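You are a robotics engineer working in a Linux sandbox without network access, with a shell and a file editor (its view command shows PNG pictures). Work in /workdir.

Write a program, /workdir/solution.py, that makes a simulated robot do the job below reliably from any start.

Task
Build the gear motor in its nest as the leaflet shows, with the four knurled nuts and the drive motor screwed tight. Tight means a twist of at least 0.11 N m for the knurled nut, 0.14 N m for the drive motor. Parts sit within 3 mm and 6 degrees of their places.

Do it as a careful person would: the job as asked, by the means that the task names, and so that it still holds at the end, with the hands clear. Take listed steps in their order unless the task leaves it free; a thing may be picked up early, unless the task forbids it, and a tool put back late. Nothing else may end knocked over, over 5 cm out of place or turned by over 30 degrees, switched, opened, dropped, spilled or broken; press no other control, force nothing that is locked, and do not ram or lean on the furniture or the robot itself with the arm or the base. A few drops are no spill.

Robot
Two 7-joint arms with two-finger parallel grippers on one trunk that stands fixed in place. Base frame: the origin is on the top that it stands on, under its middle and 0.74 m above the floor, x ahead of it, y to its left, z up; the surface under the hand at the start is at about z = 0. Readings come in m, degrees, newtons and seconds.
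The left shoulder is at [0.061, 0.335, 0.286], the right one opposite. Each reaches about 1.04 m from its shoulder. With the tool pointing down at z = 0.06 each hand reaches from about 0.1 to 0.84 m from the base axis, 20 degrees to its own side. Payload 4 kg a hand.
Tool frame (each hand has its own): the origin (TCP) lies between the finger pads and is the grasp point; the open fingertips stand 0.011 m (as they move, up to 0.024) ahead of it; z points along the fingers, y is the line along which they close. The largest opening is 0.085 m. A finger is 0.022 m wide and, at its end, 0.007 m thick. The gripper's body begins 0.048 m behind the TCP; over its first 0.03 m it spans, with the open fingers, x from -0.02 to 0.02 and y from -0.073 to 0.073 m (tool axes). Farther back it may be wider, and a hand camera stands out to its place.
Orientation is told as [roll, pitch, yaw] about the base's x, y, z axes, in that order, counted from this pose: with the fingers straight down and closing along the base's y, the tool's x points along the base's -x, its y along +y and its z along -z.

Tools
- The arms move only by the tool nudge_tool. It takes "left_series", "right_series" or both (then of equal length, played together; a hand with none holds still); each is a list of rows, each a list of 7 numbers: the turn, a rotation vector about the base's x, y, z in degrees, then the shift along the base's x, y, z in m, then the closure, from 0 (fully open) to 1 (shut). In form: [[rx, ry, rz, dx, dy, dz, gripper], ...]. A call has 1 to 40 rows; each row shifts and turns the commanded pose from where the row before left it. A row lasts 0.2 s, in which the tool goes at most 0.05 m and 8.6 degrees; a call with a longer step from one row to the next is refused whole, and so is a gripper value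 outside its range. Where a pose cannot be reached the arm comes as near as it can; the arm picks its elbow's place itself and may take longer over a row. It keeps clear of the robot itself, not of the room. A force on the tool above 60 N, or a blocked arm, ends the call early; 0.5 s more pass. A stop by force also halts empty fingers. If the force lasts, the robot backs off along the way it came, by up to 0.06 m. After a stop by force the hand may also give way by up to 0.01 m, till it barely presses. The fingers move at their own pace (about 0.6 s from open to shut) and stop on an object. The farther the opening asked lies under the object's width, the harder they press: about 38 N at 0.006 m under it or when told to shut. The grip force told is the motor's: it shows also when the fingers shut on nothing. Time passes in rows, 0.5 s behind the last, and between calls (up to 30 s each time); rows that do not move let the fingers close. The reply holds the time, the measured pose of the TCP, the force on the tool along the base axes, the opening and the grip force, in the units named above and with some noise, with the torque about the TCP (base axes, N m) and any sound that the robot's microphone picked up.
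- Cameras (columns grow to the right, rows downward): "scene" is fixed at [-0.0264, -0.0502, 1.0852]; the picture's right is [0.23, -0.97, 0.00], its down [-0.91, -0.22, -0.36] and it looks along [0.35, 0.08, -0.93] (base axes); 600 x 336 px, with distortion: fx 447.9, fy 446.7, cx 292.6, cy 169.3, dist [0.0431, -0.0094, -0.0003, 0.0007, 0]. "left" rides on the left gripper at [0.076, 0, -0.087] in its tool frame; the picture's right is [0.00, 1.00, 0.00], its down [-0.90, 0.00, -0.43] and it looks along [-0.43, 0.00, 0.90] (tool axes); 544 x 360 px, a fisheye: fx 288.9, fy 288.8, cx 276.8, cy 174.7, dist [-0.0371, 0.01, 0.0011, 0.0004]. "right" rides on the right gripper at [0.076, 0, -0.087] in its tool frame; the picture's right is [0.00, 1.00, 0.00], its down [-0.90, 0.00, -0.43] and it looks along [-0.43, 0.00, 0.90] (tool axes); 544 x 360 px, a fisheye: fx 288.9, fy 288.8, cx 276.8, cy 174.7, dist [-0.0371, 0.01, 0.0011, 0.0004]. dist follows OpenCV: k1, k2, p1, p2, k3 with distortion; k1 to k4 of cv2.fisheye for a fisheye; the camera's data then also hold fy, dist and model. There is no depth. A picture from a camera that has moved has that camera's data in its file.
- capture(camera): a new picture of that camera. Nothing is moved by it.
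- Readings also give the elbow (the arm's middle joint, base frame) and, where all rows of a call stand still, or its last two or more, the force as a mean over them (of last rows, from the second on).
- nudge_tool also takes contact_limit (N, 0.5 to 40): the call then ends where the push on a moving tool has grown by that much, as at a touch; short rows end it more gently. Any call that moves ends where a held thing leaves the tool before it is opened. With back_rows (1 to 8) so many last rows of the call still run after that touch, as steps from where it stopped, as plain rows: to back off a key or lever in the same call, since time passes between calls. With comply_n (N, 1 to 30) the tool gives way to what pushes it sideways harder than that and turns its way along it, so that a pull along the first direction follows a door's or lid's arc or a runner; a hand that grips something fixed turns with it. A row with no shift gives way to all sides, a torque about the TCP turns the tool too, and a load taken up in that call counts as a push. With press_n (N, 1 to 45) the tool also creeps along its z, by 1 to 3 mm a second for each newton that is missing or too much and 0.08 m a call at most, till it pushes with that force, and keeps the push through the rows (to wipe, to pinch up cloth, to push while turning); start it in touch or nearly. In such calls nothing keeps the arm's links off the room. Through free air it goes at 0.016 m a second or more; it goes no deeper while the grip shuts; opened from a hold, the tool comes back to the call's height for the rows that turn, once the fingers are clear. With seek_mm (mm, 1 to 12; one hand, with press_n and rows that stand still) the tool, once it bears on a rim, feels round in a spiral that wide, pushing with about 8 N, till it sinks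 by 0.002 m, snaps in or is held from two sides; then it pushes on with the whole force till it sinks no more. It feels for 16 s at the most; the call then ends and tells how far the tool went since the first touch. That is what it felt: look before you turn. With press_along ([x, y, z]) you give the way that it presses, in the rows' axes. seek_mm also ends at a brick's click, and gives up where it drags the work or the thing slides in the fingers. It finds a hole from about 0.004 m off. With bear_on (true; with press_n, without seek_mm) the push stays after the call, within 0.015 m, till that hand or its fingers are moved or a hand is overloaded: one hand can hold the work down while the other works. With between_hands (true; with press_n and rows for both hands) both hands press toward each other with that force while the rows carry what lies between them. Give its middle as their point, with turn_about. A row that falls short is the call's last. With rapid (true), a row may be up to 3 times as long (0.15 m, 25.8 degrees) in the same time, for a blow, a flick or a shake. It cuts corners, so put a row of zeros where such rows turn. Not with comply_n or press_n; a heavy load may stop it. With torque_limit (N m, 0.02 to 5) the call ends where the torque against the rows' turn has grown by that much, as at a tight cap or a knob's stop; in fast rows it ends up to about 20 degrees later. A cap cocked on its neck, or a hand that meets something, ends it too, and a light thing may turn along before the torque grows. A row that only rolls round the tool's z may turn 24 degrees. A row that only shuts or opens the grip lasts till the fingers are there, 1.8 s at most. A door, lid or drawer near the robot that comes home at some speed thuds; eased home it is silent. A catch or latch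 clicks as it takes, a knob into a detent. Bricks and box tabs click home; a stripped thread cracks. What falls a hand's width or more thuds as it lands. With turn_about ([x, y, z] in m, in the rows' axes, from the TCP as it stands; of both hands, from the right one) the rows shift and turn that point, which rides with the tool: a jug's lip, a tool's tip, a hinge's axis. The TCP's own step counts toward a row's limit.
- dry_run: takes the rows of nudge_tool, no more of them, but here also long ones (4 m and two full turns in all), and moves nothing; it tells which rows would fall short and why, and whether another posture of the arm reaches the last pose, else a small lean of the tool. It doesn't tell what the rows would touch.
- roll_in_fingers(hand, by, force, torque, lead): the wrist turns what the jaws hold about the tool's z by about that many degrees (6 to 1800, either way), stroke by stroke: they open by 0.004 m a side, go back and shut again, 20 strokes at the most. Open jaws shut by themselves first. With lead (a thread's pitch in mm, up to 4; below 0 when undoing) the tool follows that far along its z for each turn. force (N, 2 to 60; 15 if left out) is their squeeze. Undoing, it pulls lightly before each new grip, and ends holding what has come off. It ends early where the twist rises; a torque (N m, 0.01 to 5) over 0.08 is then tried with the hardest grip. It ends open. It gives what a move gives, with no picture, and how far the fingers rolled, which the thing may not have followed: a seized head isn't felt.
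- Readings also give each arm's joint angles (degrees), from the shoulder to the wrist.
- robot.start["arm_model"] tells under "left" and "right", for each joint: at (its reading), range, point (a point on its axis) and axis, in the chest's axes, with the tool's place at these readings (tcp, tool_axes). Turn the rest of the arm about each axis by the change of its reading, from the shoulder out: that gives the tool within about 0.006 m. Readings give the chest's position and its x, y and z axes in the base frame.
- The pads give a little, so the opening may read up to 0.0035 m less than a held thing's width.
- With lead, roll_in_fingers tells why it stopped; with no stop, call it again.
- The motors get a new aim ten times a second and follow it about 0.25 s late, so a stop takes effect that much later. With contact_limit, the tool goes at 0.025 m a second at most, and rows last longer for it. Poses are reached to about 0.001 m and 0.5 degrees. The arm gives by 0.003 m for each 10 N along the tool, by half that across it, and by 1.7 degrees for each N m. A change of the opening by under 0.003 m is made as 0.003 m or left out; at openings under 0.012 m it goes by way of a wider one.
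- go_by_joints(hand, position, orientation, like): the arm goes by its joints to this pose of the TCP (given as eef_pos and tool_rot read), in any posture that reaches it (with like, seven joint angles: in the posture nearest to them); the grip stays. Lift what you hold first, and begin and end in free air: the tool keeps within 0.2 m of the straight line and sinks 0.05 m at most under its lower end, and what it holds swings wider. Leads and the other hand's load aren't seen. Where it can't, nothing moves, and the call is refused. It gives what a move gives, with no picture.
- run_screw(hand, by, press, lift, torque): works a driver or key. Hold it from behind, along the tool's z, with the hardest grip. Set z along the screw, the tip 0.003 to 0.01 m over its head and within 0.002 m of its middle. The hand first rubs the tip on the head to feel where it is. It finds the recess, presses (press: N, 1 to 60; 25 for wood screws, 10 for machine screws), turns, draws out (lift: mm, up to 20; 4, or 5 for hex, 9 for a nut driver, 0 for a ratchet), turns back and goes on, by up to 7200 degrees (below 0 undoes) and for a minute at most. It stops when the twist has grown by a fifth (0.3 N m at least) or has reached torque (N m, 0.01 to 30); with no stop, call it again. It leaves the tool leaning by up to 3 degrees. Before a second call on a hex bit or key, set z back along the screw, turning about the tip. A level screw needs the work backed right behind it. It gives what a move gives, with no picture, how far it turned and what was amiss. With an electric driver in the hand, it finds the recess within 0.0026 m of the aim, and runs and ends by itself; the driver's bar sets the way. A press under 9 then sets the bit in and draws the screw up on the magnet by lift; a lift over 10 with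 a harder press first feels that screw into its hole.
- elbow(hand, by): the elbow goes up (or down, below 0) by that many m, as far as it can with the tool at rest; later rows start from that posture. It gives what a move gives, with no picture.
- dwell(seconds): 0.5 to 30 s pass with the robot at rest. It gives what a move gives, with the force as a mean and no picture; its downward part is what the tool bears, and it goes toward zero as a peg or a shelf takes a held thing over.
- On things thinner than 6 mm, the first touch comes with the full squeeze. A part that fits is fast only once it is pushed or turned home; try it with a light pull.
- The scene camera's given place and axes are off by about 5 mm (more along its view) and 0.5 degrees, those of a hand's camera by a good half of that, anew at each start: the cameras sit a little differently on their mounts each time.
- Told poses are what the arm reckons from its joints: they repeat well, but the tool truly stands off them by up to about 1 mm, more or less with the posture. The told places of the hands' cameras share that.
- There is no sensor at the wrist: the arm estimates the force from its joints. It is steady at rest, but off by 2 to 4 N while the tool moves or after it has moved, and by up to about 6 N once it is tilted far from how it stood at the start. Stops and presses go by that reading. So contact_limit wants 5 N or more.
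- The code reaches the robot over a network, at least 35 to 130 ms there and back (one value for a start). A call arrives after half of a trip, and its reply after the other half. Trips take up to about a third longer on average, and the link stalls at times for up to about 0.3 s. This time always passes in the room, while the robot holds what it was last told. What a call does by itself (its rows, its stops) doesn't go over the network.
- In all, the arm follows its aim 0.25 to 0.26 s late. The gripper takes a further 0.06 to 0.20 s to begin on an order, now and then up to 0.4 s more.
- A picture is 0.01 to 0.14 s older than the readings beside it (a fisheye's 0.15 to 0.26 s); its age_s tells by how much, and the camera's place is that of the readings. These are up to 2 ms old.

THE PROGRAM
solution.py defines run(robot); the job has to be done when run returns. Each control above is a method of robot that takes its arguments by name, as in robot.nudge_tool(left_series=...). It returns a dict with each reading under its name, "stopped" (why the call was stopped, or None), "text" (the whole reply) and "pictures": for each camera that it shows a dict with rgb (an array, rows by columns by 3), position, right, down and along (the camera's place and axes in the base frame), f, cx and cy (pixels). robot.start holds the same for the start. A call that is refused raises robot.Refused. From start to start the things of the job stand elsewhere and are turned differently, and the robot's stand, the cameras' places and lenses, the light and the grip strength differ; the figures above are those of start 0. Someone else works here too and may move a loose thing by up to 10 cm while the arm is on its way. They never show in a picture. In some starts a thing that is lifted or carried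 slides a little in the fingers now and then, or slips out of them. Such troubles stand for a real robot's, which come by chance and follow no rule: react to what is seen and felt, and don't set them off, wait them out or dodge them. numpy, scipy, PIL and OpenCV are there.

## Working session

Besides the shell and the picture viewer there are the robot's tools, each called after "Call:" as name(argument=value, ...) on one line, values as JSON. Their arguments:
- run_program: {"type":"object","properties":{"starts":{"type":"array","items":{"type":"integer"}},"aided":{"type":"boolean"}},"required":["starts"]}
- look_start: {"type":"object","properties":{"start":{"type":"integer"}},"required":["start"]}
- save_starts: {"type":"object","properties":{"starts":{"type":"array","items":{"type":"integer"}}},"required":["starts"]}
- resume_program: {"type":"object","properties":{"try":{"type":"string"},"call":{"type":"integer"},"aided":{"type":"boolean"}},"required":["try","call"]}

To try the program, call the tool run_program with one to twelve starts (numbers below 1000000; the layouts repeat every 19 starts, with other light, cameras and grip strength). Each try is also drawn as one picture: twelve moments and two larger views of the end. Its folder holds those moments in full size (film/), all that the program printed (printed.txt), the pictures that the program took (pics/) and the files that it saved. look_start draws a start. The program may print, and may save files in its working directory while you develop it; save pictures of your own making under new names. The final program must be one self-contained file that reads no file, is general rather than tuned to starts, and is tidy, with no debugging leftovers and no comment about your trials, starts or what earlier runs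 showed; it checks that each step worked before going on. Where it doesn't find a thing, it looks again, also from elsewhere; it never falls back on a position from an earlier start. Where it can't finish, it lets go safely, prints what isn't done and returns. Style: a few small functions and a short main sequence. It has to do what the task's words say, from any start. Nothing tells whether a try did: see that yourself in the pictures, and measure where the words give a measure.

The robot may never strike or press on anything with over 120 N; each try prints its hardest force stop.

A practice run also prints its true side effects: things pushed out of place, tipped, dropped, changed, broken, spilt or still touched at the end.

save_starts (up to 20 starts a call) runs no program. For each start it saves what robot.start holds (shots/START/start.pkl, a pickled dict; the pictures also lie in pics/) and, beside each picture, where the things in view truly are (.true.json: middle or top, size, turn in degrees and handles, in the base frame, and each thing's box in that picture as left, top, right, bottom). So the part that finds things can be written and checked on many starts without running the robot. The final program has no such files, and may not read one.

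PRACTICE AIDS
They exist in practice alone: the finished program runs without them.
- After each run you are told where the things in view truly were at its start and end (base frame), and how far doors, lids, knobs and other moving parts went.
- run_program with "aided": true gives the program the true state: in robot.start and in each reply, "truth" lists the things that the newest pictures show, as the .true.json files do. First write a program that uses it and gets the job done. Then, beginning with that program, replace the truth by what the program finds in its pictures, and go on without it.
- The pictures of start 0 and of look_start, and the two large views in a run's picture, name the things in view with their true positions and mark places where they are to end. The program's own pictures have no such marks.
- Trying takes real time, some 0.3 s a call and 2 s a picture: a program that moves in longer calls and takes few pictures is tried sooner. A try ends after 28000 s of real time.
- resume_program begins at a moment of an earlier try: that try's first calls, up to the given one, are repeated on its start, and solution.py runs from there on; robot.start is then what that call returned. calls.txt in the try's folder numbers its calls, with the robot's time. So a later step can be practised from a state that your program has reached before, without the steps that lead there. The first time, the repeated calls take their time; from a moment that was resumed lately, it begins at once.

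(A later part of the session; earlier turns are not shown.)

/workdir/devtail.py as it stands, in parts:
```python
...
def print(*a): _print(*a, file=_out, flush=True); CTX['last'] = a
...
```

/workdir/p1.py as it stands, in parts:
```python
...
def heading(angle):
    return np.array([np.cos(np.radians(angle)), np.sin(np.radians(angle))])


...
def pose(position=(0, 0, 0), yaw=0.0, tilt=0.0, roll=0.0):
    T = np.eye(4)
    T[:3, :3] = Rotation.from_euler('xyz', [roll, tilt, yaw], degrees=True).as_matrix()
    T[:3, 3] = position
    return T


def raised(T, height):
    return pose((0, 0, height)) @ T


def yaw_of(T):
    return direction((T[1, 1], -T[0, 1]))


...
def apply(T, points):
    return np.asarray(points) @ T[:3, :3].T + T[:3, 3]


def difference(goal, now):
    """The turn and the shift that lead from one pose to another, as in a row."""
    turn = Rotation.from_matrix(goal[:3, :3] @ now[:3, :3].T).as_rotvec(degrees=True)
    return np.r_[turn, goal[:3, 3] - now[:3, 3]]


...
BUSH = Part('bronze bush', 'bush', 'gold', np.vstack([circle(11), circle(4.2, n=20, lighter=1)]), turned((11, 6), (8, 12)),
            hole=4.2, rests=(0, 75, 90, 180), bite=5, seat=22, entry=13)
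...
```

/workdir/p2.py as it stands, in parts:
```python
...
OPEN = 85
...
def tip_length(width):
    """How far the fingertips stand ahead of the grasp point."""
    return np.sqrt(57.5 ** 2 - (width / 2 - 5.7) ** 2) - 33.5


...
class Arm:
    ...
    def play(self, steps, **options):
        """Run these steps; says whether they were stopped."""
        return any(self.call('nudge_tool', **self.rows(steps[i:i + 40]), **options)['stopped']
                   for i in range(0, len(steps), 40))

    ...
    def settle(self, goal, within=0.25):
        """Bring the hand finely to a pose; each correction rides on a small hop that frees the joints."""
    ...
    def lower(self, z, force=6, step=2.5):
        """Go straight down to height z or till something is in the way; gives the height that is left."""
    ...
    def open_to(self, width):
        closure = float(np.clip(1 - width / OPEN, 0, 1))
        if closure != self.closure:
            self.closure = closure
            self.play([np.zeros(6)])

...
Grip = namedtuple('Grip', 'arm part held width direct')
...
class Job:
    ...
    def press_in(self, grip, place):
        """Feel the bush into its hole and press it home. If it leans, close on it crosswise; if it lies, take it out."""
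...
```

View /workdir/v/a.png

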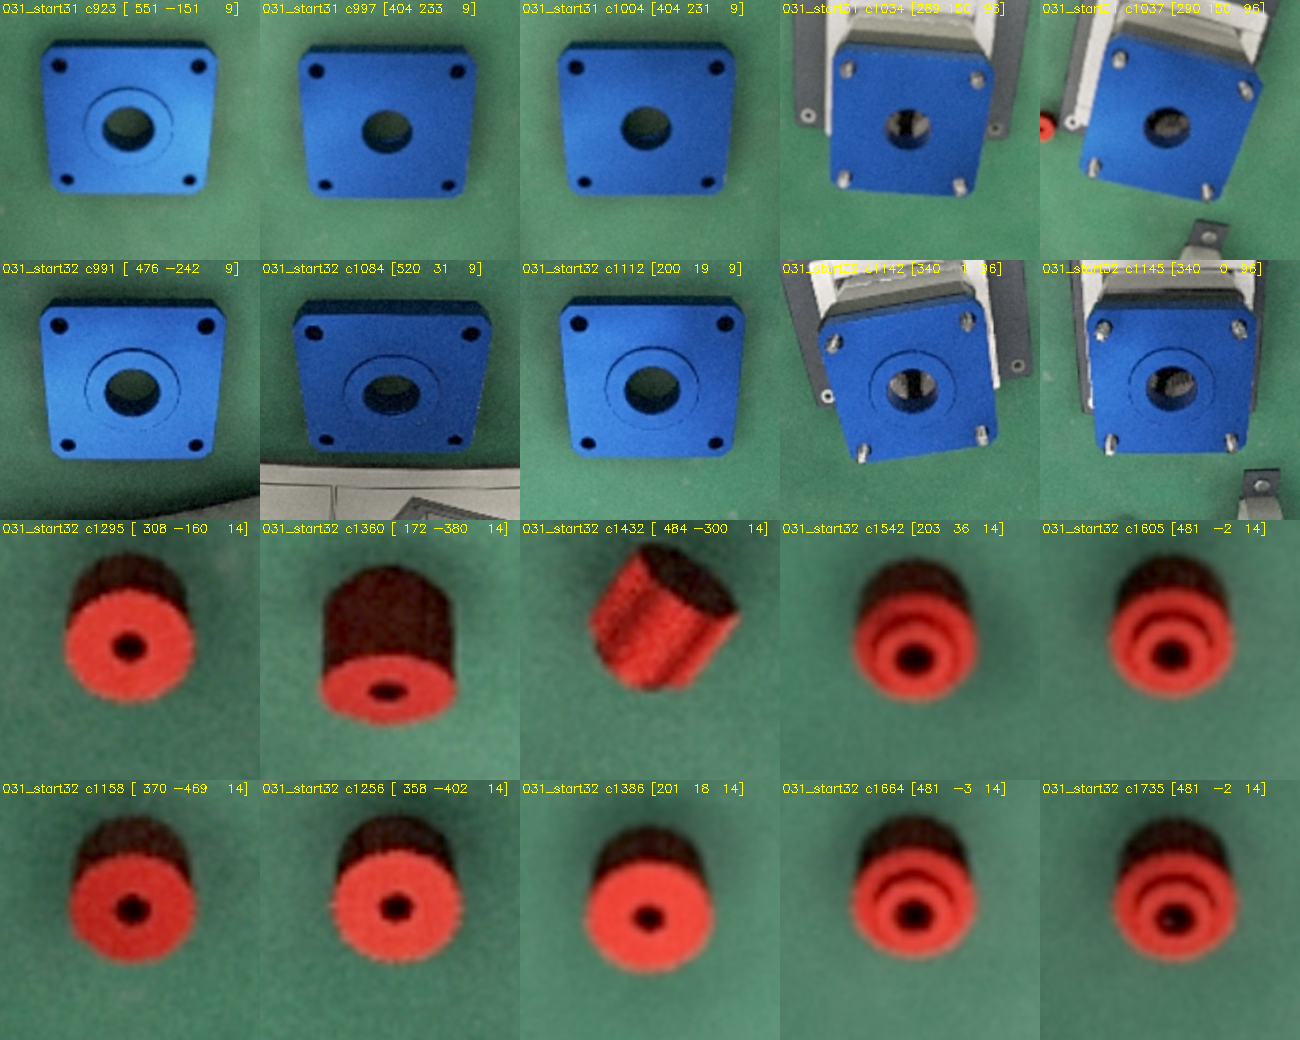

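```bash
cd /workdir && sed -n 198,290p runs/031_start33/calls.txt | awk '{printf "%s:%.1f%s  ", $1, $2-p, ($4=="nudge_tool"?"":$4); p=$2} END{print ""}'; echo; sed -n 160,290p runs/031_start34/calls.txt | awk '{printf "%s:%.1f%s  ", $1, $2-p, ($4=="nudge_tool"?"":$4); p=$2} END{print ""}'; for s in 19 20 21 22 23 24 25 26 27 28 29 30; do echo "== $s"; awk '/== bronze bush/{f=1} /in place: bronze bush/{f=0} f' runs/030_start$s/log.txt | grep -E "press|felt|picked|STOP.*sank|seen_home|touch" | cut -c1-175 | sed -e "s/the [a-z]* tool went since the first touch//" | tail -12; done
```

```text
198:301.1capture  199:3.3  200:1.0  201:1.0  202:0.9  203:7.9  204:1.5  205:1.1  206:1.2  207:1.1  208:1.0  209:1.0  210:0.9  211:1.0  212:2.5  213:1.4  214:1.3  215:1.4  216:1.2  217:2.7  218:4.2  219:0.9  220:1.2  221:1.6  222:17.0  223:1.4  224:1.1  225:1.2  226:3.6  227:1.0  228:0.9  229:1.0  230:0.9  231:2.6  232:1.1  233:1.2  234:1.4  235:1.3  236:0.8  237:4.2  238:0.9  239:1.0  240:1.1  241:1.0  242:1.6  243:1.8  244:2.1  245:3.5go_by_joints  246:1.1  247:4.8  248:1.0  249:2.6  250:1.3  251:1.1  252:1.5  253:1.2  254:2.7  255:4.2  256:0.9  257:1.0  258:0.9  259:1.0  260:1.0  261:0.9  262:1.0  263:0.9  264:1.2  265:1.0  266:1.6  267:17.2  268:1.6  269:1.1  270:1.2  271:3.3  272:2.6  273:1.3  274:1.1  275:1.4  276:1.1  277:0.9  278:4.2  279:0.9  280:1.0  281:1.2  282:1.0  283:1.1  284:2.7  285:2.3  286:3.0go_by_joints  287:1.2  288:4.8  289:0.9  290:2.6  

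160:270.9  161:1.3  162:1.0  163:1.1  164:1.0  165:1.1  166:1.0  167:1.0  168:1.1  169:2.6  170:2.7  171:1.3  172:1.5  173:1.2  174:3.5  175:1.1dwell  176:0.1capture  177:3.3  178:1.1dwell  179:0.2capture  180:3.2  181:1.2dwell  182:0.1capture  183:3.3  184:1.2dwell  185:0.1capture  186:5.9  187:0.2dry_run  188:1.4  189:2.5  190:1.1dwell  191:0.1capture  192:1.8  193:1.1dwell  194:0.2capture  195:1.6  196:0.9  197:1.6  198:1.0  199:1.3  200:1.1  201:1.0  202:0.3dry_run  203:4.0  204:3.5  205:1.3  206:1.6  207:1.2  208:2.4  209:3.0go_by_joints  210:0.4dry_run  211:6.1  212:1.1dwell  213:0.2capture  214:1.7  215:1.2dwell  216:0.1capture  217:1.3  218:0.8  219:1.4  220:1.1  221:1.2  222:1.1  223:1.0  224:1.1  225:2.8  226:1.2dwell  227:0.1capture  228:3.2  229:1.1  230:1.0  231:1.1  232:17.4  233:1.7  234:1.3  235:1.2  236:1.2  237:1.1  238:1.0  239:1.1  240:2.8  241:1.3  242:1.4  243:1.4  244:1.2  245:2.9  246:4.0  247:1.0  248:1.3  249:1.0  250:1.1  251:1.0  252:1.1  253:1.7  254:1.7  255:2.2  256:4.7go_by_joints  257:1.3  258:5.8  259:1.0  260:2.7  261:1.6  262:1.5  263:1.3  264:1.4  265:1.2  266:2.9  267:4.0  268:1.3  269:1.0  270:1.7  271:17.3  272:1.4  273:1.3  274:1.2  275:3.7  276:1.0  277:1.1  278:2.6  279:2.6  280:1.3  281:1.5  282:1.4  283:3.5  284:1.1dwell  285:0.1capture  286:3.3  287:1.1dwell  288:0.2capture  289:3.2  290:1.2dwell  
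== 19
  323   picked w22.0 f 43.2 [  0.12   0.   -18.56] y-0.0
  345    touch -4.76
  504   picked w21.1 f 34.6 [ 12.71   0.   -24.66] y-0.0 t125.0
  572   picked w22.0 f 43.1 [  0.24  -0.   -18.17] y-180.0 t40.0
  612   picked w22.0 f 42.6 [ -0.23   0.   -18.56] y-0.0
  644    press 12 1.5 [-1.16 -0.11 47.66] y-89.8 [ 0.7 -1.4  7. ] [': [-0.0005, -0.0001, -0.0052]']
  656    felt 6.4
  658    press 20 None [ 0.34  0.79 50.86] y-89.8 [-1.7 -4.3 20.1] []
  660    press 32 None [ 0.34  0.59 45.56] y-89.7 [-3.2 -7.2 31.4] []
  662    touch -0.16
  681    fit seen_home v79 q0.86 d [-0.39  0.87 -0.41] y-0.0 z53.8
== 20
  340   picked w21.6 f 26.4 [  0.19   0.   -18.54] y-0.0
  364    press 12 1.5 [-3.43 -0.27 44.64] y178.7 [-2.4  1.6  6.7] [': [-0.004, -0.0001, -0.0064]']
  374    felt 11.1
  376    touch 11.12
  390   picked w22.0 f 33.5 [ 0.52  0.   -9.92] y-0.0
  408    press 12 1.5 [-0.63 -0.06 39.54] y91.2 [-0.3  0.   9.9] [': [-0.0003, 0.0004, -0.0034]']
  422    felt 7.7
  425    press 20 None [ 1.17 -0.96 52.34] y179.9 [-2.5  0.4 20.5] []
  427    press 32 None [ 1.38 -1.36 47.34] y179.8 [-5.4  1.3 29. ] []
  429    press 45 None [ 1.48 -1.66 45.34] y179.7 [-9.2  1.8 45.9] []
  430    touch -0.38
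  449    fit seen_home v46 q0.80 d [-0.13  0.16 -0.45] y-0.0 z53.9
== 21
  469   picked w21.1 f 22.0 [ -1.61   0.   -17.51] y0.0 t25.0
  502   picked w20.9 f 22.2 [ -0.24  -0.   -18.75] y-0.0
  522    touch -4.57
  635   picked w21.1 f 22.1 [ -0.35   0.   -19.04] y-0.0
  666    press 12 1.5 [-0.45  0.74 41.04] y-91.5 [-2.1 -3.6  8.2] [': [-0.0006, 0.0009, -0.0102]']
  680    felt 6.7
  682    press 20 None [ 0.35  0.94 51.54] y-89.4 [-3.5 -4.1 19.9] []
  684    press 32 None [-0.05  0.94 45.44] y-89.4 [-4.3 -6.4 32.1] []
  686    touch -0.27
  705    fit seen_home v72 q0.90 d [-0.01  0.81 -0.57] y-0.0 z54.0
== 22
  464   picked w21.9 f 28.5 [ -0.32   0.   -18.54] y-0.0
  493    press 12 1.5 [ 1.43  0.78 43.14] y-178.9 t0.6 [4.7 1.1 7.3] [': [0.001, 0.0005, -0.0078]']
  504    felt 5.7
  506    press 20 None [-1.17 -0.12 48.54] y-179.9 [-3.9 -0.4 19.7] []
  508    press 32 None [-0.77 -0.52 45.14] y-179.9 [-5.6 -0.2 30.6] []
  509    touch -0.58
  530    fit seen_home v66 q0.75 d [ 0.75 -0.17 -0.26] y0.0 z54.7
== 23
  364   picked w22.0 f 24.0 [  0.05   0.   -18.85] y-0.0
  397    press 12 1.5 [ 0.88 -2.6  44.15] y-86.7 [0.2 1.  8.4] [': [0.0007, -0.0023, -0.0073]']
  409    felt 8.0
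  411    press 20 None [ 0.49  2.3  51.65] y-90.0 [-2.9  0.3 19.8] []
  413    press 32 None [ 0.69  2.4  45.45] y-89.9 [-4.2 -2.2 28.3] []
  414    touch -0.26
  434    fit seen_home v48 q0.86 d [ 0.59 -0.08 -0.47] y0.0 z53.9
== 24
  413   picked w21.2 f 19.8 [ -0.19   0.   -18.95] y-0.0
  444    press 12 1.5 [ 0.81  0.87 42.45] y-88.2 [-3.1  1.   7.7] [': [0.0002, 0.0006, -0.0071]']
  455    felt 3.4
  457    press 20 None [ 0.61 -0.13 45.65] y-89.7 [-2.9 -4.2 19.9] []
  458    touch -0.06
  477    fit seen_home v69 q0.88 d [ 0.86  0.54 -0.14] y0.0 z54.0
== 25
  350   picked w21.6 f 20.0 [ -1.27   0.   -17.77] y-0.0 t25.0
  544   picked w21.2 f 18.7 [-10.14  -0.   -26.4 ] y180.0 t145.0
  712   picked w22.0 f 20.0 [ -0.35   0.   -19.24] y-0.0 t30.0
  758   picked w21.6 f 19.9 [ -0.28   0.   -18.74] y0.0
  789    press 12 1.5 [ 0.56  1.05 43.44] y89.7 [-0.4  1.7  6.4] [': [0.0006, 0.0004, -0.0075]']
  800    felt 6.9
  802    press 20 None [ 0.16 -0.15 51.34] y90.4 [-2.   4.5 20.9] []
  804    press 32 None [ 0.36 -0.45 45.44] y90.3 [-3.4  6.5 32.2] []
  805    touch -0.28
  825    fit seen_home v101 q0.83 d [ 0.46  0.04 -0.27] y-0.0 z54.0
== 26
  326   picked w21.5 f 18.6 [  0.1    0.   -19.34] y-0.0
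  357    press 12 1.5 [-1.14  0.09 44.84] y-91.1 [-0.5 -0.2  8.9] [': [-0.0001, -0.0001, -0.0067]']
  368    felt 7.4
  370    press 20 None [-0.34  0.49 52.04] y-89.6 [-2.6 -6.1 20.9] []
  372    press 32 None [ 0.46  2.09 45.34] y-89.6 [-4.  -6.9 32.1] []
  373    touch -0.37
  392    fit seen_home v48 q0.87 d [ 0.33  0.45 -0.44] y0.0 z53.8
== 27
  344   picked w22.0 f 33.1 [ -0.17   0.   -18.93] y-0.0
  376    press 12 1.5 [ 1.03  0.08 43.63] y89.0 [-0.7 -0.5  7.3] [': [0.0, 0.0004, -0.0058]']
  386    felt 3.2
  388    press 20 None [ 0.03 -0.83 45.43] y90.3 [-3.1 -3.5 20. ] []
  390    touch -0.29
  408    fit seen_home v49 q0.82 d [ 0.82 -0.86 -0.6 ] y0.0 z54.0
== 28
  399   picked w21.8 f 37.2 [  0.12   0.   -19.15] y0.0
  427    press 12 1.5 [ 1.22 -0.85 45.95] y-179.9 [0.  0.6 6.5] [': [0.0001, -0.0001, -0.0048]']
  437    felt 4.2
  439    press 20 None [-0.18 -0.05 46.85] y179.6 [-2.8  1.1 19.1] []
  442    press 32 None [-0.08  0.05 45.55] y179.6 [-5.9  3.5 30.9] []
  443    touch -0.16
  461    fit seen_home v68 q0.82 d [ 0.68 -0.45 -0.56] y0.0 z53.9
== 29
  314   picked w21.8 f 26.6 [  0.1   -0.   -19.16] y-0.0
  349    press 12 1.5 [-0.49  3.63 44.46] y89.5 [ 1.   0.2 12.1] [': [-0.0008, 0.0041, -0.0078]']
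  366    felt 10.9
  368    touch 10.94
  380   picked w21.8 f 33.4 [  0.38  -0.   -10.82] y-0.0
  398    press 12 1.5 [ 0.62  0.03 39.96] y-179.6 [ 1.3 -0.5  7.7] [': [0.0001, 0.0, -0.001]']
  418    felt 6.6
  420    press 20 None [-0.28 -0.27 45.46] y89.6 [-2.2  1.6 18.6] []
  422    touch -0.26
  441    fit seen_home v48 q0.79 d [ 0.8  -0.38 -0.2 ] y0.0 z54.0
== 30
  312   picked w22.1 f 29.9 [ -0.09  -0.   -18.55] y0.0
  337    press 12 1.5 [ 0.2  -0.06 45.65] y-178.8 [-0.1 -0.8  4.8] [': [0.0001, 0.0001, -0.005]']
  351    felt 5.6
  353    press 20 None [-0.1  -0.06 50.15] y179.8 [-4.1  2.6 19.4] []
  355    press 32 None [ 0.1   0.04 45.65] y179.9 [-5.2  6.4 30.9] []
  357    touch -0.07
  375    fit seen_home v48 q0.91 d [ 0.84 -0.27 -0.78] y-0.0 z53.6
```

```bash
cd /workdir && cat > replay_tail.py <<'E'

np.set_printoptions(suppress=True, precision=2, linewidth=220)
class Stub:
    def lift(s, p): return 115 - p[..., 2].min()
    def edge_room(s, b): return 100
def run(robot):
    job = Job(robot); arm = job.arms[0]; job.busy = arm; job.bench = Stub()
    arm.closure = 1 - 15 / OPEN
    arm.nest = pose((*arm.pose[:2, 3], 32.4)); job.nest = arm.nest
    def tell(tag):
        r = robot.capture(camera='left'); T = inv(arm.nest) @ arm.pose
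        s = f"{tag:12} {T[:3, 3]} y{yaw_of(T):.0f} w{arm.width:.1f} f{arm.readings['left_finger_force']} {arm.readings['left_ft_force']}"
        for t in r.get('truth') or []:
            c = apply(inv(arm.nest), np.array(t['centre']) * 1000)
            if norm(c[:2]) < 40: s += f" | {t['name'][7:11]} {c[:2].round(1)} top {t['foot_top_z'][1] * 1000 - 32.4:.0f} t{t['tilt']}"
        print(s)
    for name in ('let_go', 'felt_height', 'grasp'):
        def wrapit(f, name=name):
            def g(self, *a, **k):
                if name == 'let_go': tell('sought')
                try: r = f(self, *a, **k)
                finally: tell(name)
                if name == 'felt_height': print('   height', round(r, 1))
                return r
            return g
        setattr(Job, name, wrapit(getattr(Job, name)))
    Job.holding = lambda self: self.grip is not None
    Job.seen_home = lambda *a: True
    job.grip = Grip(arm, BUSH, pose((0, 0, 5 - tip_length(22))), 22, True)
    start = arm.pose
    Job.seating = lambda self, grip, place: raised(start, 32.4 + 22 - 5 + tip_length(22) - start[2, 3])
    tell('start')
    try: print(job.press_in(job.grip, (0, 0)))
    except Failure as e: print(e)
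E
cat p1.py p2.py replay_tail.py > solution.py
```

```text
(no output)
```

Call:
resume_program(try="031_start33", call=202, aided=true)

```text
start 33: the program ran to its end; ended at 342 s after 15 calls; force stops 0; side effects: none; picture: runs/032_start33/film.png
truly, at the start (base frame, m): output flange middle [0.404, 0.23, 0.036], turned -129.0 degrees; bronze bush middle [0.298, 0.012, 0.009], turned 73.0 degrees; output carrier middle [0.192, 0.004, 0.027], turned 142.0 degrees; black carrier middle [0.4, -0.115, 0.049], turned -92.0 degrees; brass planet gear middle [0.208, 0.423, 0.005], turned -146.0 degrees; brass planet gear middle [0.216, 0.162, 0.005], turned 8.0 degrees; brass planet gear middle [0.386, 0.433, 0.005], turned 31.0 degrees; white planet gear middle [0.261, 0.14, 0.005], turned 101.0 degrees; white planet gear middle [0.35, -0.185, 0.005], turned -158.0 degrees; white planet gear middle [0.309, -0.078, 0.005], turned 51.0 degrees; grey ring gear middle [0.492, 0.131, 0.012], turned -21.0 degrees; black ring gear middle [0.497, -0.307, 0.008], turned -67.0 degrees; motor plate middle [0.205, -0.21, 0.006], turned -170.0 degrees; knurled nut middle [0.418, -0.369, 0.007], turned 57.0 degrees; knurled nut middle [0.249, -0.086, 0.007], turned 96.0 degrees; knurled nut middle [0.477, -0.224, 0.007], turned 83.0 degrees
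truly, at the end (base frame, m): output flange middle [0.34, 0.1, 0.068], turned -90.0 degrees; bronze bush middle [0.34, 0.1, 0.045], turned 144.0 degrees; output carrier middle [0.192, 0.004, 0.027], turned 142.0 degrees; black carrier middle [0.4, -0.115, 0.049], turned -92.0 degrees; brass planet gear middle [0.208, 0.423, 0.005], turned -146.0 degrees; brass planet gear middle [0.216, 0.162, 0.005], turned 8.0 degrees; brass planet gear middle [0.386, 0.433, 0.005], turned 31.0 degrees; white planet gear middle [0.261, 0.14, 0.005], turned 101.0 degrees; white planet gear middle [0.35, -0.185, 0.005], turned -158.0 degrees; white planet gear middle [0.309, -0.078, 0.005], turned 51.0 degrees; grey ring gear middle [0.492, 0.131, 0.012], turned -21.0 degrees; black ring gear middle [0.497, -0.307, 0.008], turned -67.0 degrees; motor plate middle [0.205, -0.21, 0.006], turned -170.0 degrees; knurled nut middle [0.418, -0.369, 0.007], turned 57.0 degrees; knurled nut middle [0.249, -0.086, 0.007], turned 96.0 degrees; knurled nut middle [0.477, -0.224, 0.007], turned 83.0 degrees
start        [ 0.   0.  55.7] y179 w21.3 f25.8 [-0.2, -0.9, 1.6] | flan [0.2 0.2] top 71 t0 | bush [0.2 0.2] top 37 t0
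sought       [-1.3  1.4 45.4] y180 w20.6 f26.4 [0.5, -4.0, 9.5] | flan [0.2 0.2] top 71 t0 | bush [-0.8  1.2] top 29 t5
let_go       [ -3.1   5.6 101.8] y180 w28.3 f0.0 [0.0, 0.0, 0.6] | flan [0.2 0.2] top 71 t0 | bush [-0.8  1.2] top 29 t5
felt_height  [ -0.2   0.1 114.3] y180 w0.0 f32.8 [-0.7, -0.8, 1.2] | flan [0.2 0.2] top 71 t0 | bush [0.2 0.2] top 22 t0
   height -0.3
True
```

```bash
cd /workdir && cat > replay_tail.py <<'E'

np.set_printoptions(suppress=True, precision=1, linewidth=220)
def run(robot):
    import os
    k = int(open('/workdir/v/counter.txt').read()); open('/workdir/v/counter.txt', 'w').write(str(k + 1))
    way, off = eval(open('/workdir/v/exps.txt').read())[k]
    job = Job(robot); arm = job.arms[0]
    arm.closure = 1 - 15 / OPEN
    arm.nest = pose((*arm.pose[:2, 3], 32.4)); start = arm.pose
    out = open('/workdir/v/exp_log.txt', 'a'); print(way, off, file=out)
    def tell(tag):
        r = robot.capture(camera='left'); T = inv(arm.nest) @ arm.pose
        s = f"  {tag:8} t{arm.readings['t']:.0f} {T[:3, 3]} w{arm.width:.1f} {arm.readings['left_ft_force']}"
        for t in r.get('truth') or []:
            c = apply(inv(arm.nest), np.array(t['centre']) * 1000)
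            if norm(c[:2]) < 40: s += f" | {t['name'][7:11]} {c[:2].round(1)} top {t['foot_top_z'][1] * 1000 - 32.4:.0f} t{t['tilt']}"
        print(s, file=out, flush=True)
    aim = pose((*off, 0)) @ start
    arm.settle(aim, 0.15)
    def circle_rows(radii, per=8):
        P = np.array([(0, 0), *[r * heading(360 / per * i) for i, r in enumerate(radii)], (0, 0), (0, 0)])
        return [(0, 0, 0, *d, 0) for d in np.diff(P, axis=0)]
    if way[0] == 'seek':
        arm.play([np.zeros(6)] * 3, press_n=12, seek_mm=1.5); tell('sought')
        for _ in range(2):
            d = difference(aim, arm.pose); d[5] = 0
            arm.play([d, np.zeros(6), np.zeros(6)], press_n=6); tell('back')
    else:
        arm.lower(start[2, 3] - 3, 5, 1); tell('touch')
        arm.play(circle_rows(np.r_[np.linspace(0.5, way[2], 14), np.linspace(way[2], 0.3, 24)]), press_n=way[1]); tell('circled')
    arm.open_to(30); arm.play([(0, 0, 0, 0, 0, 20)] * 3); tell('free')
E
cat p1.py p2.py replay_tail.py > solution.py; echo 0 > v/counter.txt; : > v/exp_log.txt
echo "[(('seek',),(0.9,0)), (('own',6,1.6),(0.9,0)), (('own',6,1.6),(0,-0.9)), (('own',6,1.6),(-0.7,0.5))]" > v/exps.txt
```

```text
(no output)
```

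Call:
resume_program(try="031_start33", call=202, aided=true)

```text
start 33: the program ran to its end; ended at 339 s after 18 calls; force stops 0; side effects: none; picture: runs/033_start33/film.png
truly, at the start (base frame, m): output flange middle [0.404, 0.23, 0.036], turned -129.0 degrees; bronze bush middle [0.298, 0.012, 0.009], turned 73.0 degrees; output carrier middle [0.192, 0.004, 0.027], turned 142.0 degrees; black carrier middle [0.4, -0.115, 0.049], turned -92.0 degrees; brass planet gear middle [0.208, 0.423, 0.005], turned -146.0 degrees; brass planet gear middle [0.216, 0.162, 0.005], turned 8.0 degrees; brass planet gear middle [0.386, 0.433, 0.005], turned 31.0 degrees; white planet gear middle [0.261, 0.14, 0.005], turned 101.0 degrees; white planet gear middle [0.35, -0.185, 0.005], turned -158.0 degrees; white planet gear middle [0.309, -0.078, 0.005], turned 51.0 degrees; grey ring gear middle [0.492, 0.131, 0.012], turned -21.0 degrees; black ring gear middle [0.497, -0.307, 0.008], turned -67.0 degrees; motor plate middle [0.205, -0.21, 0.006], turned -170.0 degrees; knurled nut middle [0.418, -0.369, 0.007], turned 57.0 degrees; knurled nut middle [0.249, -0.086, 0.007], turned 96.0 degrees; knurled nut middle [0.477, -0.224, 0.007], turned 83.0 degrees
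truly, at the end (base frame, m): output flange middle [0.341, 0.1, 0.068], turned -90.0 degrees; bronze bush middle [0.339, 0.101, 0.053], turned 143.0 degrees; output carrier middle [0.192, 0.004, 0.027], turned 142.0 degrees; black carrier middle [0.4, -0.115, 0.049], turned -92.0 degrees; brass planet gear middle [0.208, 0.423, 0.005], turned -146.0 degrees; brass planet gear middle [0.216, 0.162, 0.005], turned 8.0 degrees; brass planet gear middle [0.386, 0.433, 0.005], turned 31.0 degrees; white planet gear middle [0.261, 0.14, 0.005], turned 101.0 degrees; white planet gear middle [0.35, -0.185, 0.005], turned -158.0 degrees; white planet gear middle [0.309, -0.078, 0.005], turned 51.0 degrees; grey ring gear middle [0.492, 0.131, 0.012], turned -21.0 degrees; black ring gear middle [0.497, -0.307, 0.008], turned -67.0 degrees; motor plate middle [0.205, -0.21, 0.006], turned -170.0 degrees; knurled nut middle [0.418, -0.369, 0.007], turned 57.0 degrees; knurled nut middle [0.249, -0.086, 0.007], turned 96.0 degrees; knurled nut middle [0.477, -0.224, 0.007], turned 83.0 degrees
```

Call:
resume_program(try="031_start33", call=202, aided=true)

```text
start 33: the program ran to its end; ended at 330 s after 17 calls; force stops 0; side effects: none; picture: runs/034_start33/film.png
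truly, at the start (base frame, m): output flange middle [0.404, 0.23, 0.036], turned -129.0 degrees; bronze bush middle [0.298, 0.012, 0.009], turned 73.0 degrees; output carrier middle [0.192, 0.004, 0.027], turned 142.0 degrees; black carrier middle [0.4, -0.115, 0.049], turned -92.0 degrees; brass planet gear middle [0.208, 0.423, 0.005], turned -146.0 degrees; brass planet gear middle [0.216, 0.162, 0.005], turned 8.0 degrees; brass planet gear middle [0.386, 0.433, 0.005], turned 31.0 degrees; white planet gear middle [0.261, 0.14, 0.005], turned 101.0 degrees; white planet gear middle [0.35, -0.185, 0.005], turned -158.0 degrees; white planet gear middle [0.309, -0.078, 0.005], turned 51.0 degrees; grey ring gear middle [0.492, 0.131, 0.012], turned -21.0 degrees; black ring gear middle [0.497, -0.307, 0.008], turned -67.0 degrees; motor plate middle [0.205, -0.21, 0.006], turned -170.0 degrees; knurled nut middle [0.418, -0.369, 0.007], turned 57.0 degrees; knurled nut middle [0.249, -0.086, 0.007], turned 96.0 degrees; knurled nut middle [0.477, -0.224, 0.007], turned 83.0 degrees
truly, at the end (base frame, m): output flange middle [0.341, 0.099, 0.068], turned -90.0 degrees; bronze bush middle [0.341, 0.1, 0.055], turned 146.0 degrees; output carrier middle [0.192, 0.004, 0.027], turned 142.0 degrees; black carrier middle [0.4, -0.115, 0.049], turned -92.0 degrees; brass planet gear middle [0.208, 0.423, 0.005], turned -146.0 degrees; brass planet gear middle [0.216, 0.162, 0.005], turned 8.0 degrees; brass planet gear middle [0.386, 0.433, 0.005], turned 31.0 degrees; white planet gear middle [0.261, 0.14, 0.005], turned 101.0 degrees; white planet gear middle [0.35, -0.185, 0.005], turned -158.0 degrees; white planet gear middle [0.309, -0.078, 0.005], turned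 51.0 degrees; grey ring gear middle [0.492, 0.131, 0.012], turned -21.0 degrees; black ring gear middle [0.497, -0.307, 0.008], turned -67.0 degrees; motor plate middle [0.205, -0.21, 0.006], turned -170.0 degrees; knurled nut middle [0.418, -0.369, 0.007], turned 57.0 degrees; knurled nut middle [0.249, -0.086, 0.007], turned 96.0 degrees; knurled nut middle [0.477, -0.224, 0.007], turned 83.0 degrees
```

Call:
resume_program(try="031_start33", call=202, aided=true)

```text
start 33: the program ran to its end; ended at 327 s after 15 calls; force stops 0; side effects: none; picture: runs/035_start33/film.png
truly, at the start (base frame, m): output flange middle [0.404, 0.23, 0.036], turned -129.0 degrees; bronze bush middle [0.298, 0.012, 0.009], turned 73.0 degrees; output carrier middle [0.192, 0.004, 0.027], turned 142.0 degrees; black carrier middle [0.4, -0.115, 0.049], turned -92.0 degrees; brass planet gear middle [0.208, 0.423, 0.005], turned -146.0 degrees; brass planet gear middle [0.216, 0.162, 0.005], turned 8.0 degrees; brass planet gear middle [0.386, 0.433, 0.005], turned 31.0 degrees; white planet gear middle [0.261, 0.14, 0.005], turned 101.0 degrees; white planet gear middle [0.35, -0.185, 0.005], turned -158.0 degrees; white planet gear middle [0.309, -0.078, 0.005], turned 51.0 degrees; grey ring gear middle [0.492, 0.131, 0.012], turned -21.0 degrees; black ring gear middle [0.497, -0.307, 0.008], turned -67.0 degrees; motor plate middle [0.205, -0.21, 0.006], turned -170.0 degrees; knurled nut middle [0.418, -0.369, 0.007], turned 57.0 degrees; knurled nut middle [0.249, -0.086, 0.007], turned 96.0 degrees; knurled nut middle [0.477, -0.224, 0.007], turned 83.0 degrees
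truly, at the end (base frame, m): output flange middle [0.34, 0.099, 0.068], turned -90.0 degrees; bronze bush middle [0.34, 0.099, 0.055], turned 147.0 degrees; output carrier middle [0.192, 0.004, 0.027], turned 142.0 degrees; black carrier middle [0.4, -0.115, 0.049], turned -92.0 degrees; brass planet gear middle [0.208, 0.423, 0.005], turned -146.0 degrees; brass planet gear middle [0.216, 0.162, 0.005], turned 8.0 degrees; brass planet gear middle [0.386, 0.433, 0.005], turned 31.0 degrees; white planet gear middle [0.261, 0.14, 0.005], turned 101.0 degrees; white planet gear middle [0.35, -0.185, 0.005], turned -158.0 degrees; white planet gear middle [0.309, -0.078, 0.005], turned 51.0 degrees; grey ring gear middle [0.492, 0.131, 0.012], turned -21.0 degrees; black ring gear middle [0.497, -0.307, 0.008], turned -67.0 degrees; motor plate middle [0.205, -0.21, 0.006], turned -170.0 degrees; knurled nut middle [0.418, -0.369, 0.007], turned 57.0 degrees; knurled nut middle [0.249, -0.086, 0.007], turned 96.0 degrees; knurled nut middle [0.477, -0.224, 0.007], turned 83.0 degrees
```

Call:
resume_program(try="031_start33", call=202, aided=true)

```text
start 33: the program ran to its end; ended at 324 s after 12 calls; force stops 0; side effects: none; picture: runs/036_start33/film.png
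truly, at the start (base frame, m): output flange middle [0.404, 0.23, 0.036], turned -129.0 degrees; bronze bush middle [0.298, 0.012, 0.009], turned 73.0 degrees; output carrier middle [0.192, 0.004, 0.027], turned 142.0 degrees; black carrier middle [0.4, -0.115, 0.049], turned -92.0 degrees; brass planet gear middle [0.208, 0.423, 0.005], turned -146.0 degrees; brass planet gear middle [0.216, 0.162, 0.005], turned 8.0 degrees; brass planet gear middle [0.386, 0.433, 0.005], turned 31.0 degrees; white planet gear middle [0.261, 0.14, 0.005], turned 101.0 degrees; white planet gear middle [0.35, -0.185, 0.005], turned -158.0 degrees; white planet gear middle [0.309, -0.078, 0.005], turned 51.0 degrees; grey ring gear middle [0.492, 0.131, 0.012], turned -21.0 degrees; black ring gear middle [0.497, -0.307, 0.008], turned -67.0 degrees; motor plate middle [0.205, -0.21, 0.006], turned -170.0 degrees; knurled nut middle [0.418, -0.369, 0.007], turned 57.0 degrees; knurled nut middle [0.249, -0.086, 0.007], turned 96.0 degrees; knurled nut middle [0.477, -0.224, 0.007], turned 83.0 degrees
truly, at the end (base frame, m): output flange middle [0.34, 0.1, 0.068], turned -90.0 degrees; bronze bush middle [0.34, 0.101, 0.055], turned 147.0 degrees; output carrier middle [0.192, 0.004, 0.027], turned 142.0 degrees; black carrier middle [0.4, -0.115, 0.049], turned -92.0 degrees; brass planet gear middle [0.208, 0.423, 0.005], turned -146.0 degrees; brass planet gear middle [0.216, 0.162, 0.005], turned 8.0 degrees; brass planet gear middle [0.386, 0.433, 0.005], turned 31.0 degrees; white planet gear middle [0.261, 0.14, 0.005], turned 101.0 degrees; white planet gear middle [0.35, -0.185, 0.005], turned -158.0 degrees; white planet gear middle [0.309, -0.078, 0.005], turned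 51.0 degrees; grey ring gear middle [0.492, 0.131, 0.012], turned -21.0 degrees; black ring gear middle [0.497, -0.307, 0.008], turned -67.0 degrees; motor plate middle [0.205, -0.21, 0.006], turned -170.0 degrees; knurled nut middle [0.418, -0.369, 0.007], turned 57.0 degrees; knurled nut middle [0.249, -0.086, 0.007], turned 96.0 degrees; knurled nut middle [0.477, -0.224, 0.007], turned 83.0 degrees
```

```bash
cd /workdir && cat v/exp_log.txt
```

```text
('seek',) (0.9, 0)
  sought   t333 [-0.1 -1.3 50.3] w20.6 [-1.5, -0.4, 8.9] | flan [ 0.2 -0.8] top 71 t0 | bush [ 0.2 -1.8] top 33 t1
  back     t335 [ 1.  -1.  50.4] w20.6 [-1.9, -2.2, 5.6] | flan [1.2 0.2] top 71 t0 | bush [ 1.2 -0.8] top 33 t1
  back     t336 [ 1.1 -0.5 50.3] w20.6 [-1.4, -2.5, 6.0] | flan [1.2 0.2] top 71 t0 | bush [ 1.2 -0.8] top 33 t1
  free     t338 [  1.6   1.4 108.9] w30.4 [0.6, -1.3, -0.2] | flan [1.2 0.2] top 71 t0 | bush [-0.8  1.2] top 34 t22
('own', 6, 1.6) (0.9, 0)
  touch    t318 [ 1.3 -0.3 52.4] w21.3 [-0.6, -0.3, 2.0] | flan [0.2 0.2] top 71 t0 | bush [ 2.2 -0.8] top 34 t0
  circled  t327 [ 1.   0.1 50.7] w21.3 [-2.8, 0.7, 6.3] | flan [ 1.2 -0.8] top 71 t0 | bush [1.2 0.2] top 33 t1
  free     t330 [  1.7   0.5 110. ] w30.4 [-1.5, -1.9, 0.8] | flan [ 1.2 -0.8] top 71 t0 | bush [1.2 0.2] top 33 t1
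('own', 6, 1.6) (0, -0.9)
  touch    t316 [ 0.7 -1.  52.9] w21.3 [-0.9, -0.9, 1.7] | flan [0.2 0.2] top 71 t0 | bush [ 1.2 -0.8] top 34 t0
  circled  t325 [ 0.4 -0.9 50.5] w21.3 [0.3, -1.0, 5.2] | flan [ 0.2 -0.8] top 71 t0 | bush [ 0.2 -0.8] top 33 t1
  free     t327 [ -0.2  -0.8 109.8] w30.4 [0.6, -0.9, 0.6] | flan [ 0.2 -0.8] top 71 t0 | bush [ 0.2 -0.8] top 33 t1
('own', 6, 1.6) (-0.7, 0.5)
  touch    t313 [-0.6  0.4 52.3] w21.3 [0.1, 0.2, 1.9] | flan [0.2 0.2] top 71 t0 | bush [0.2 0.2] top 34 t0
  circled  t322 [-0.4  1.  50.7] w21.3 [-0.2, -0.1, 5.0] | flan [0.2 0.2] top 71 t0 | bush [0.2 1.2] top 32 t0
  free     t324 [ -0.4   0.7 110.1] w30.4 [-0.7, -0.2, 1.2] | flan [0.2 0.2] top 71 t0 | bush [0.2 1.2] top 32 t0
```

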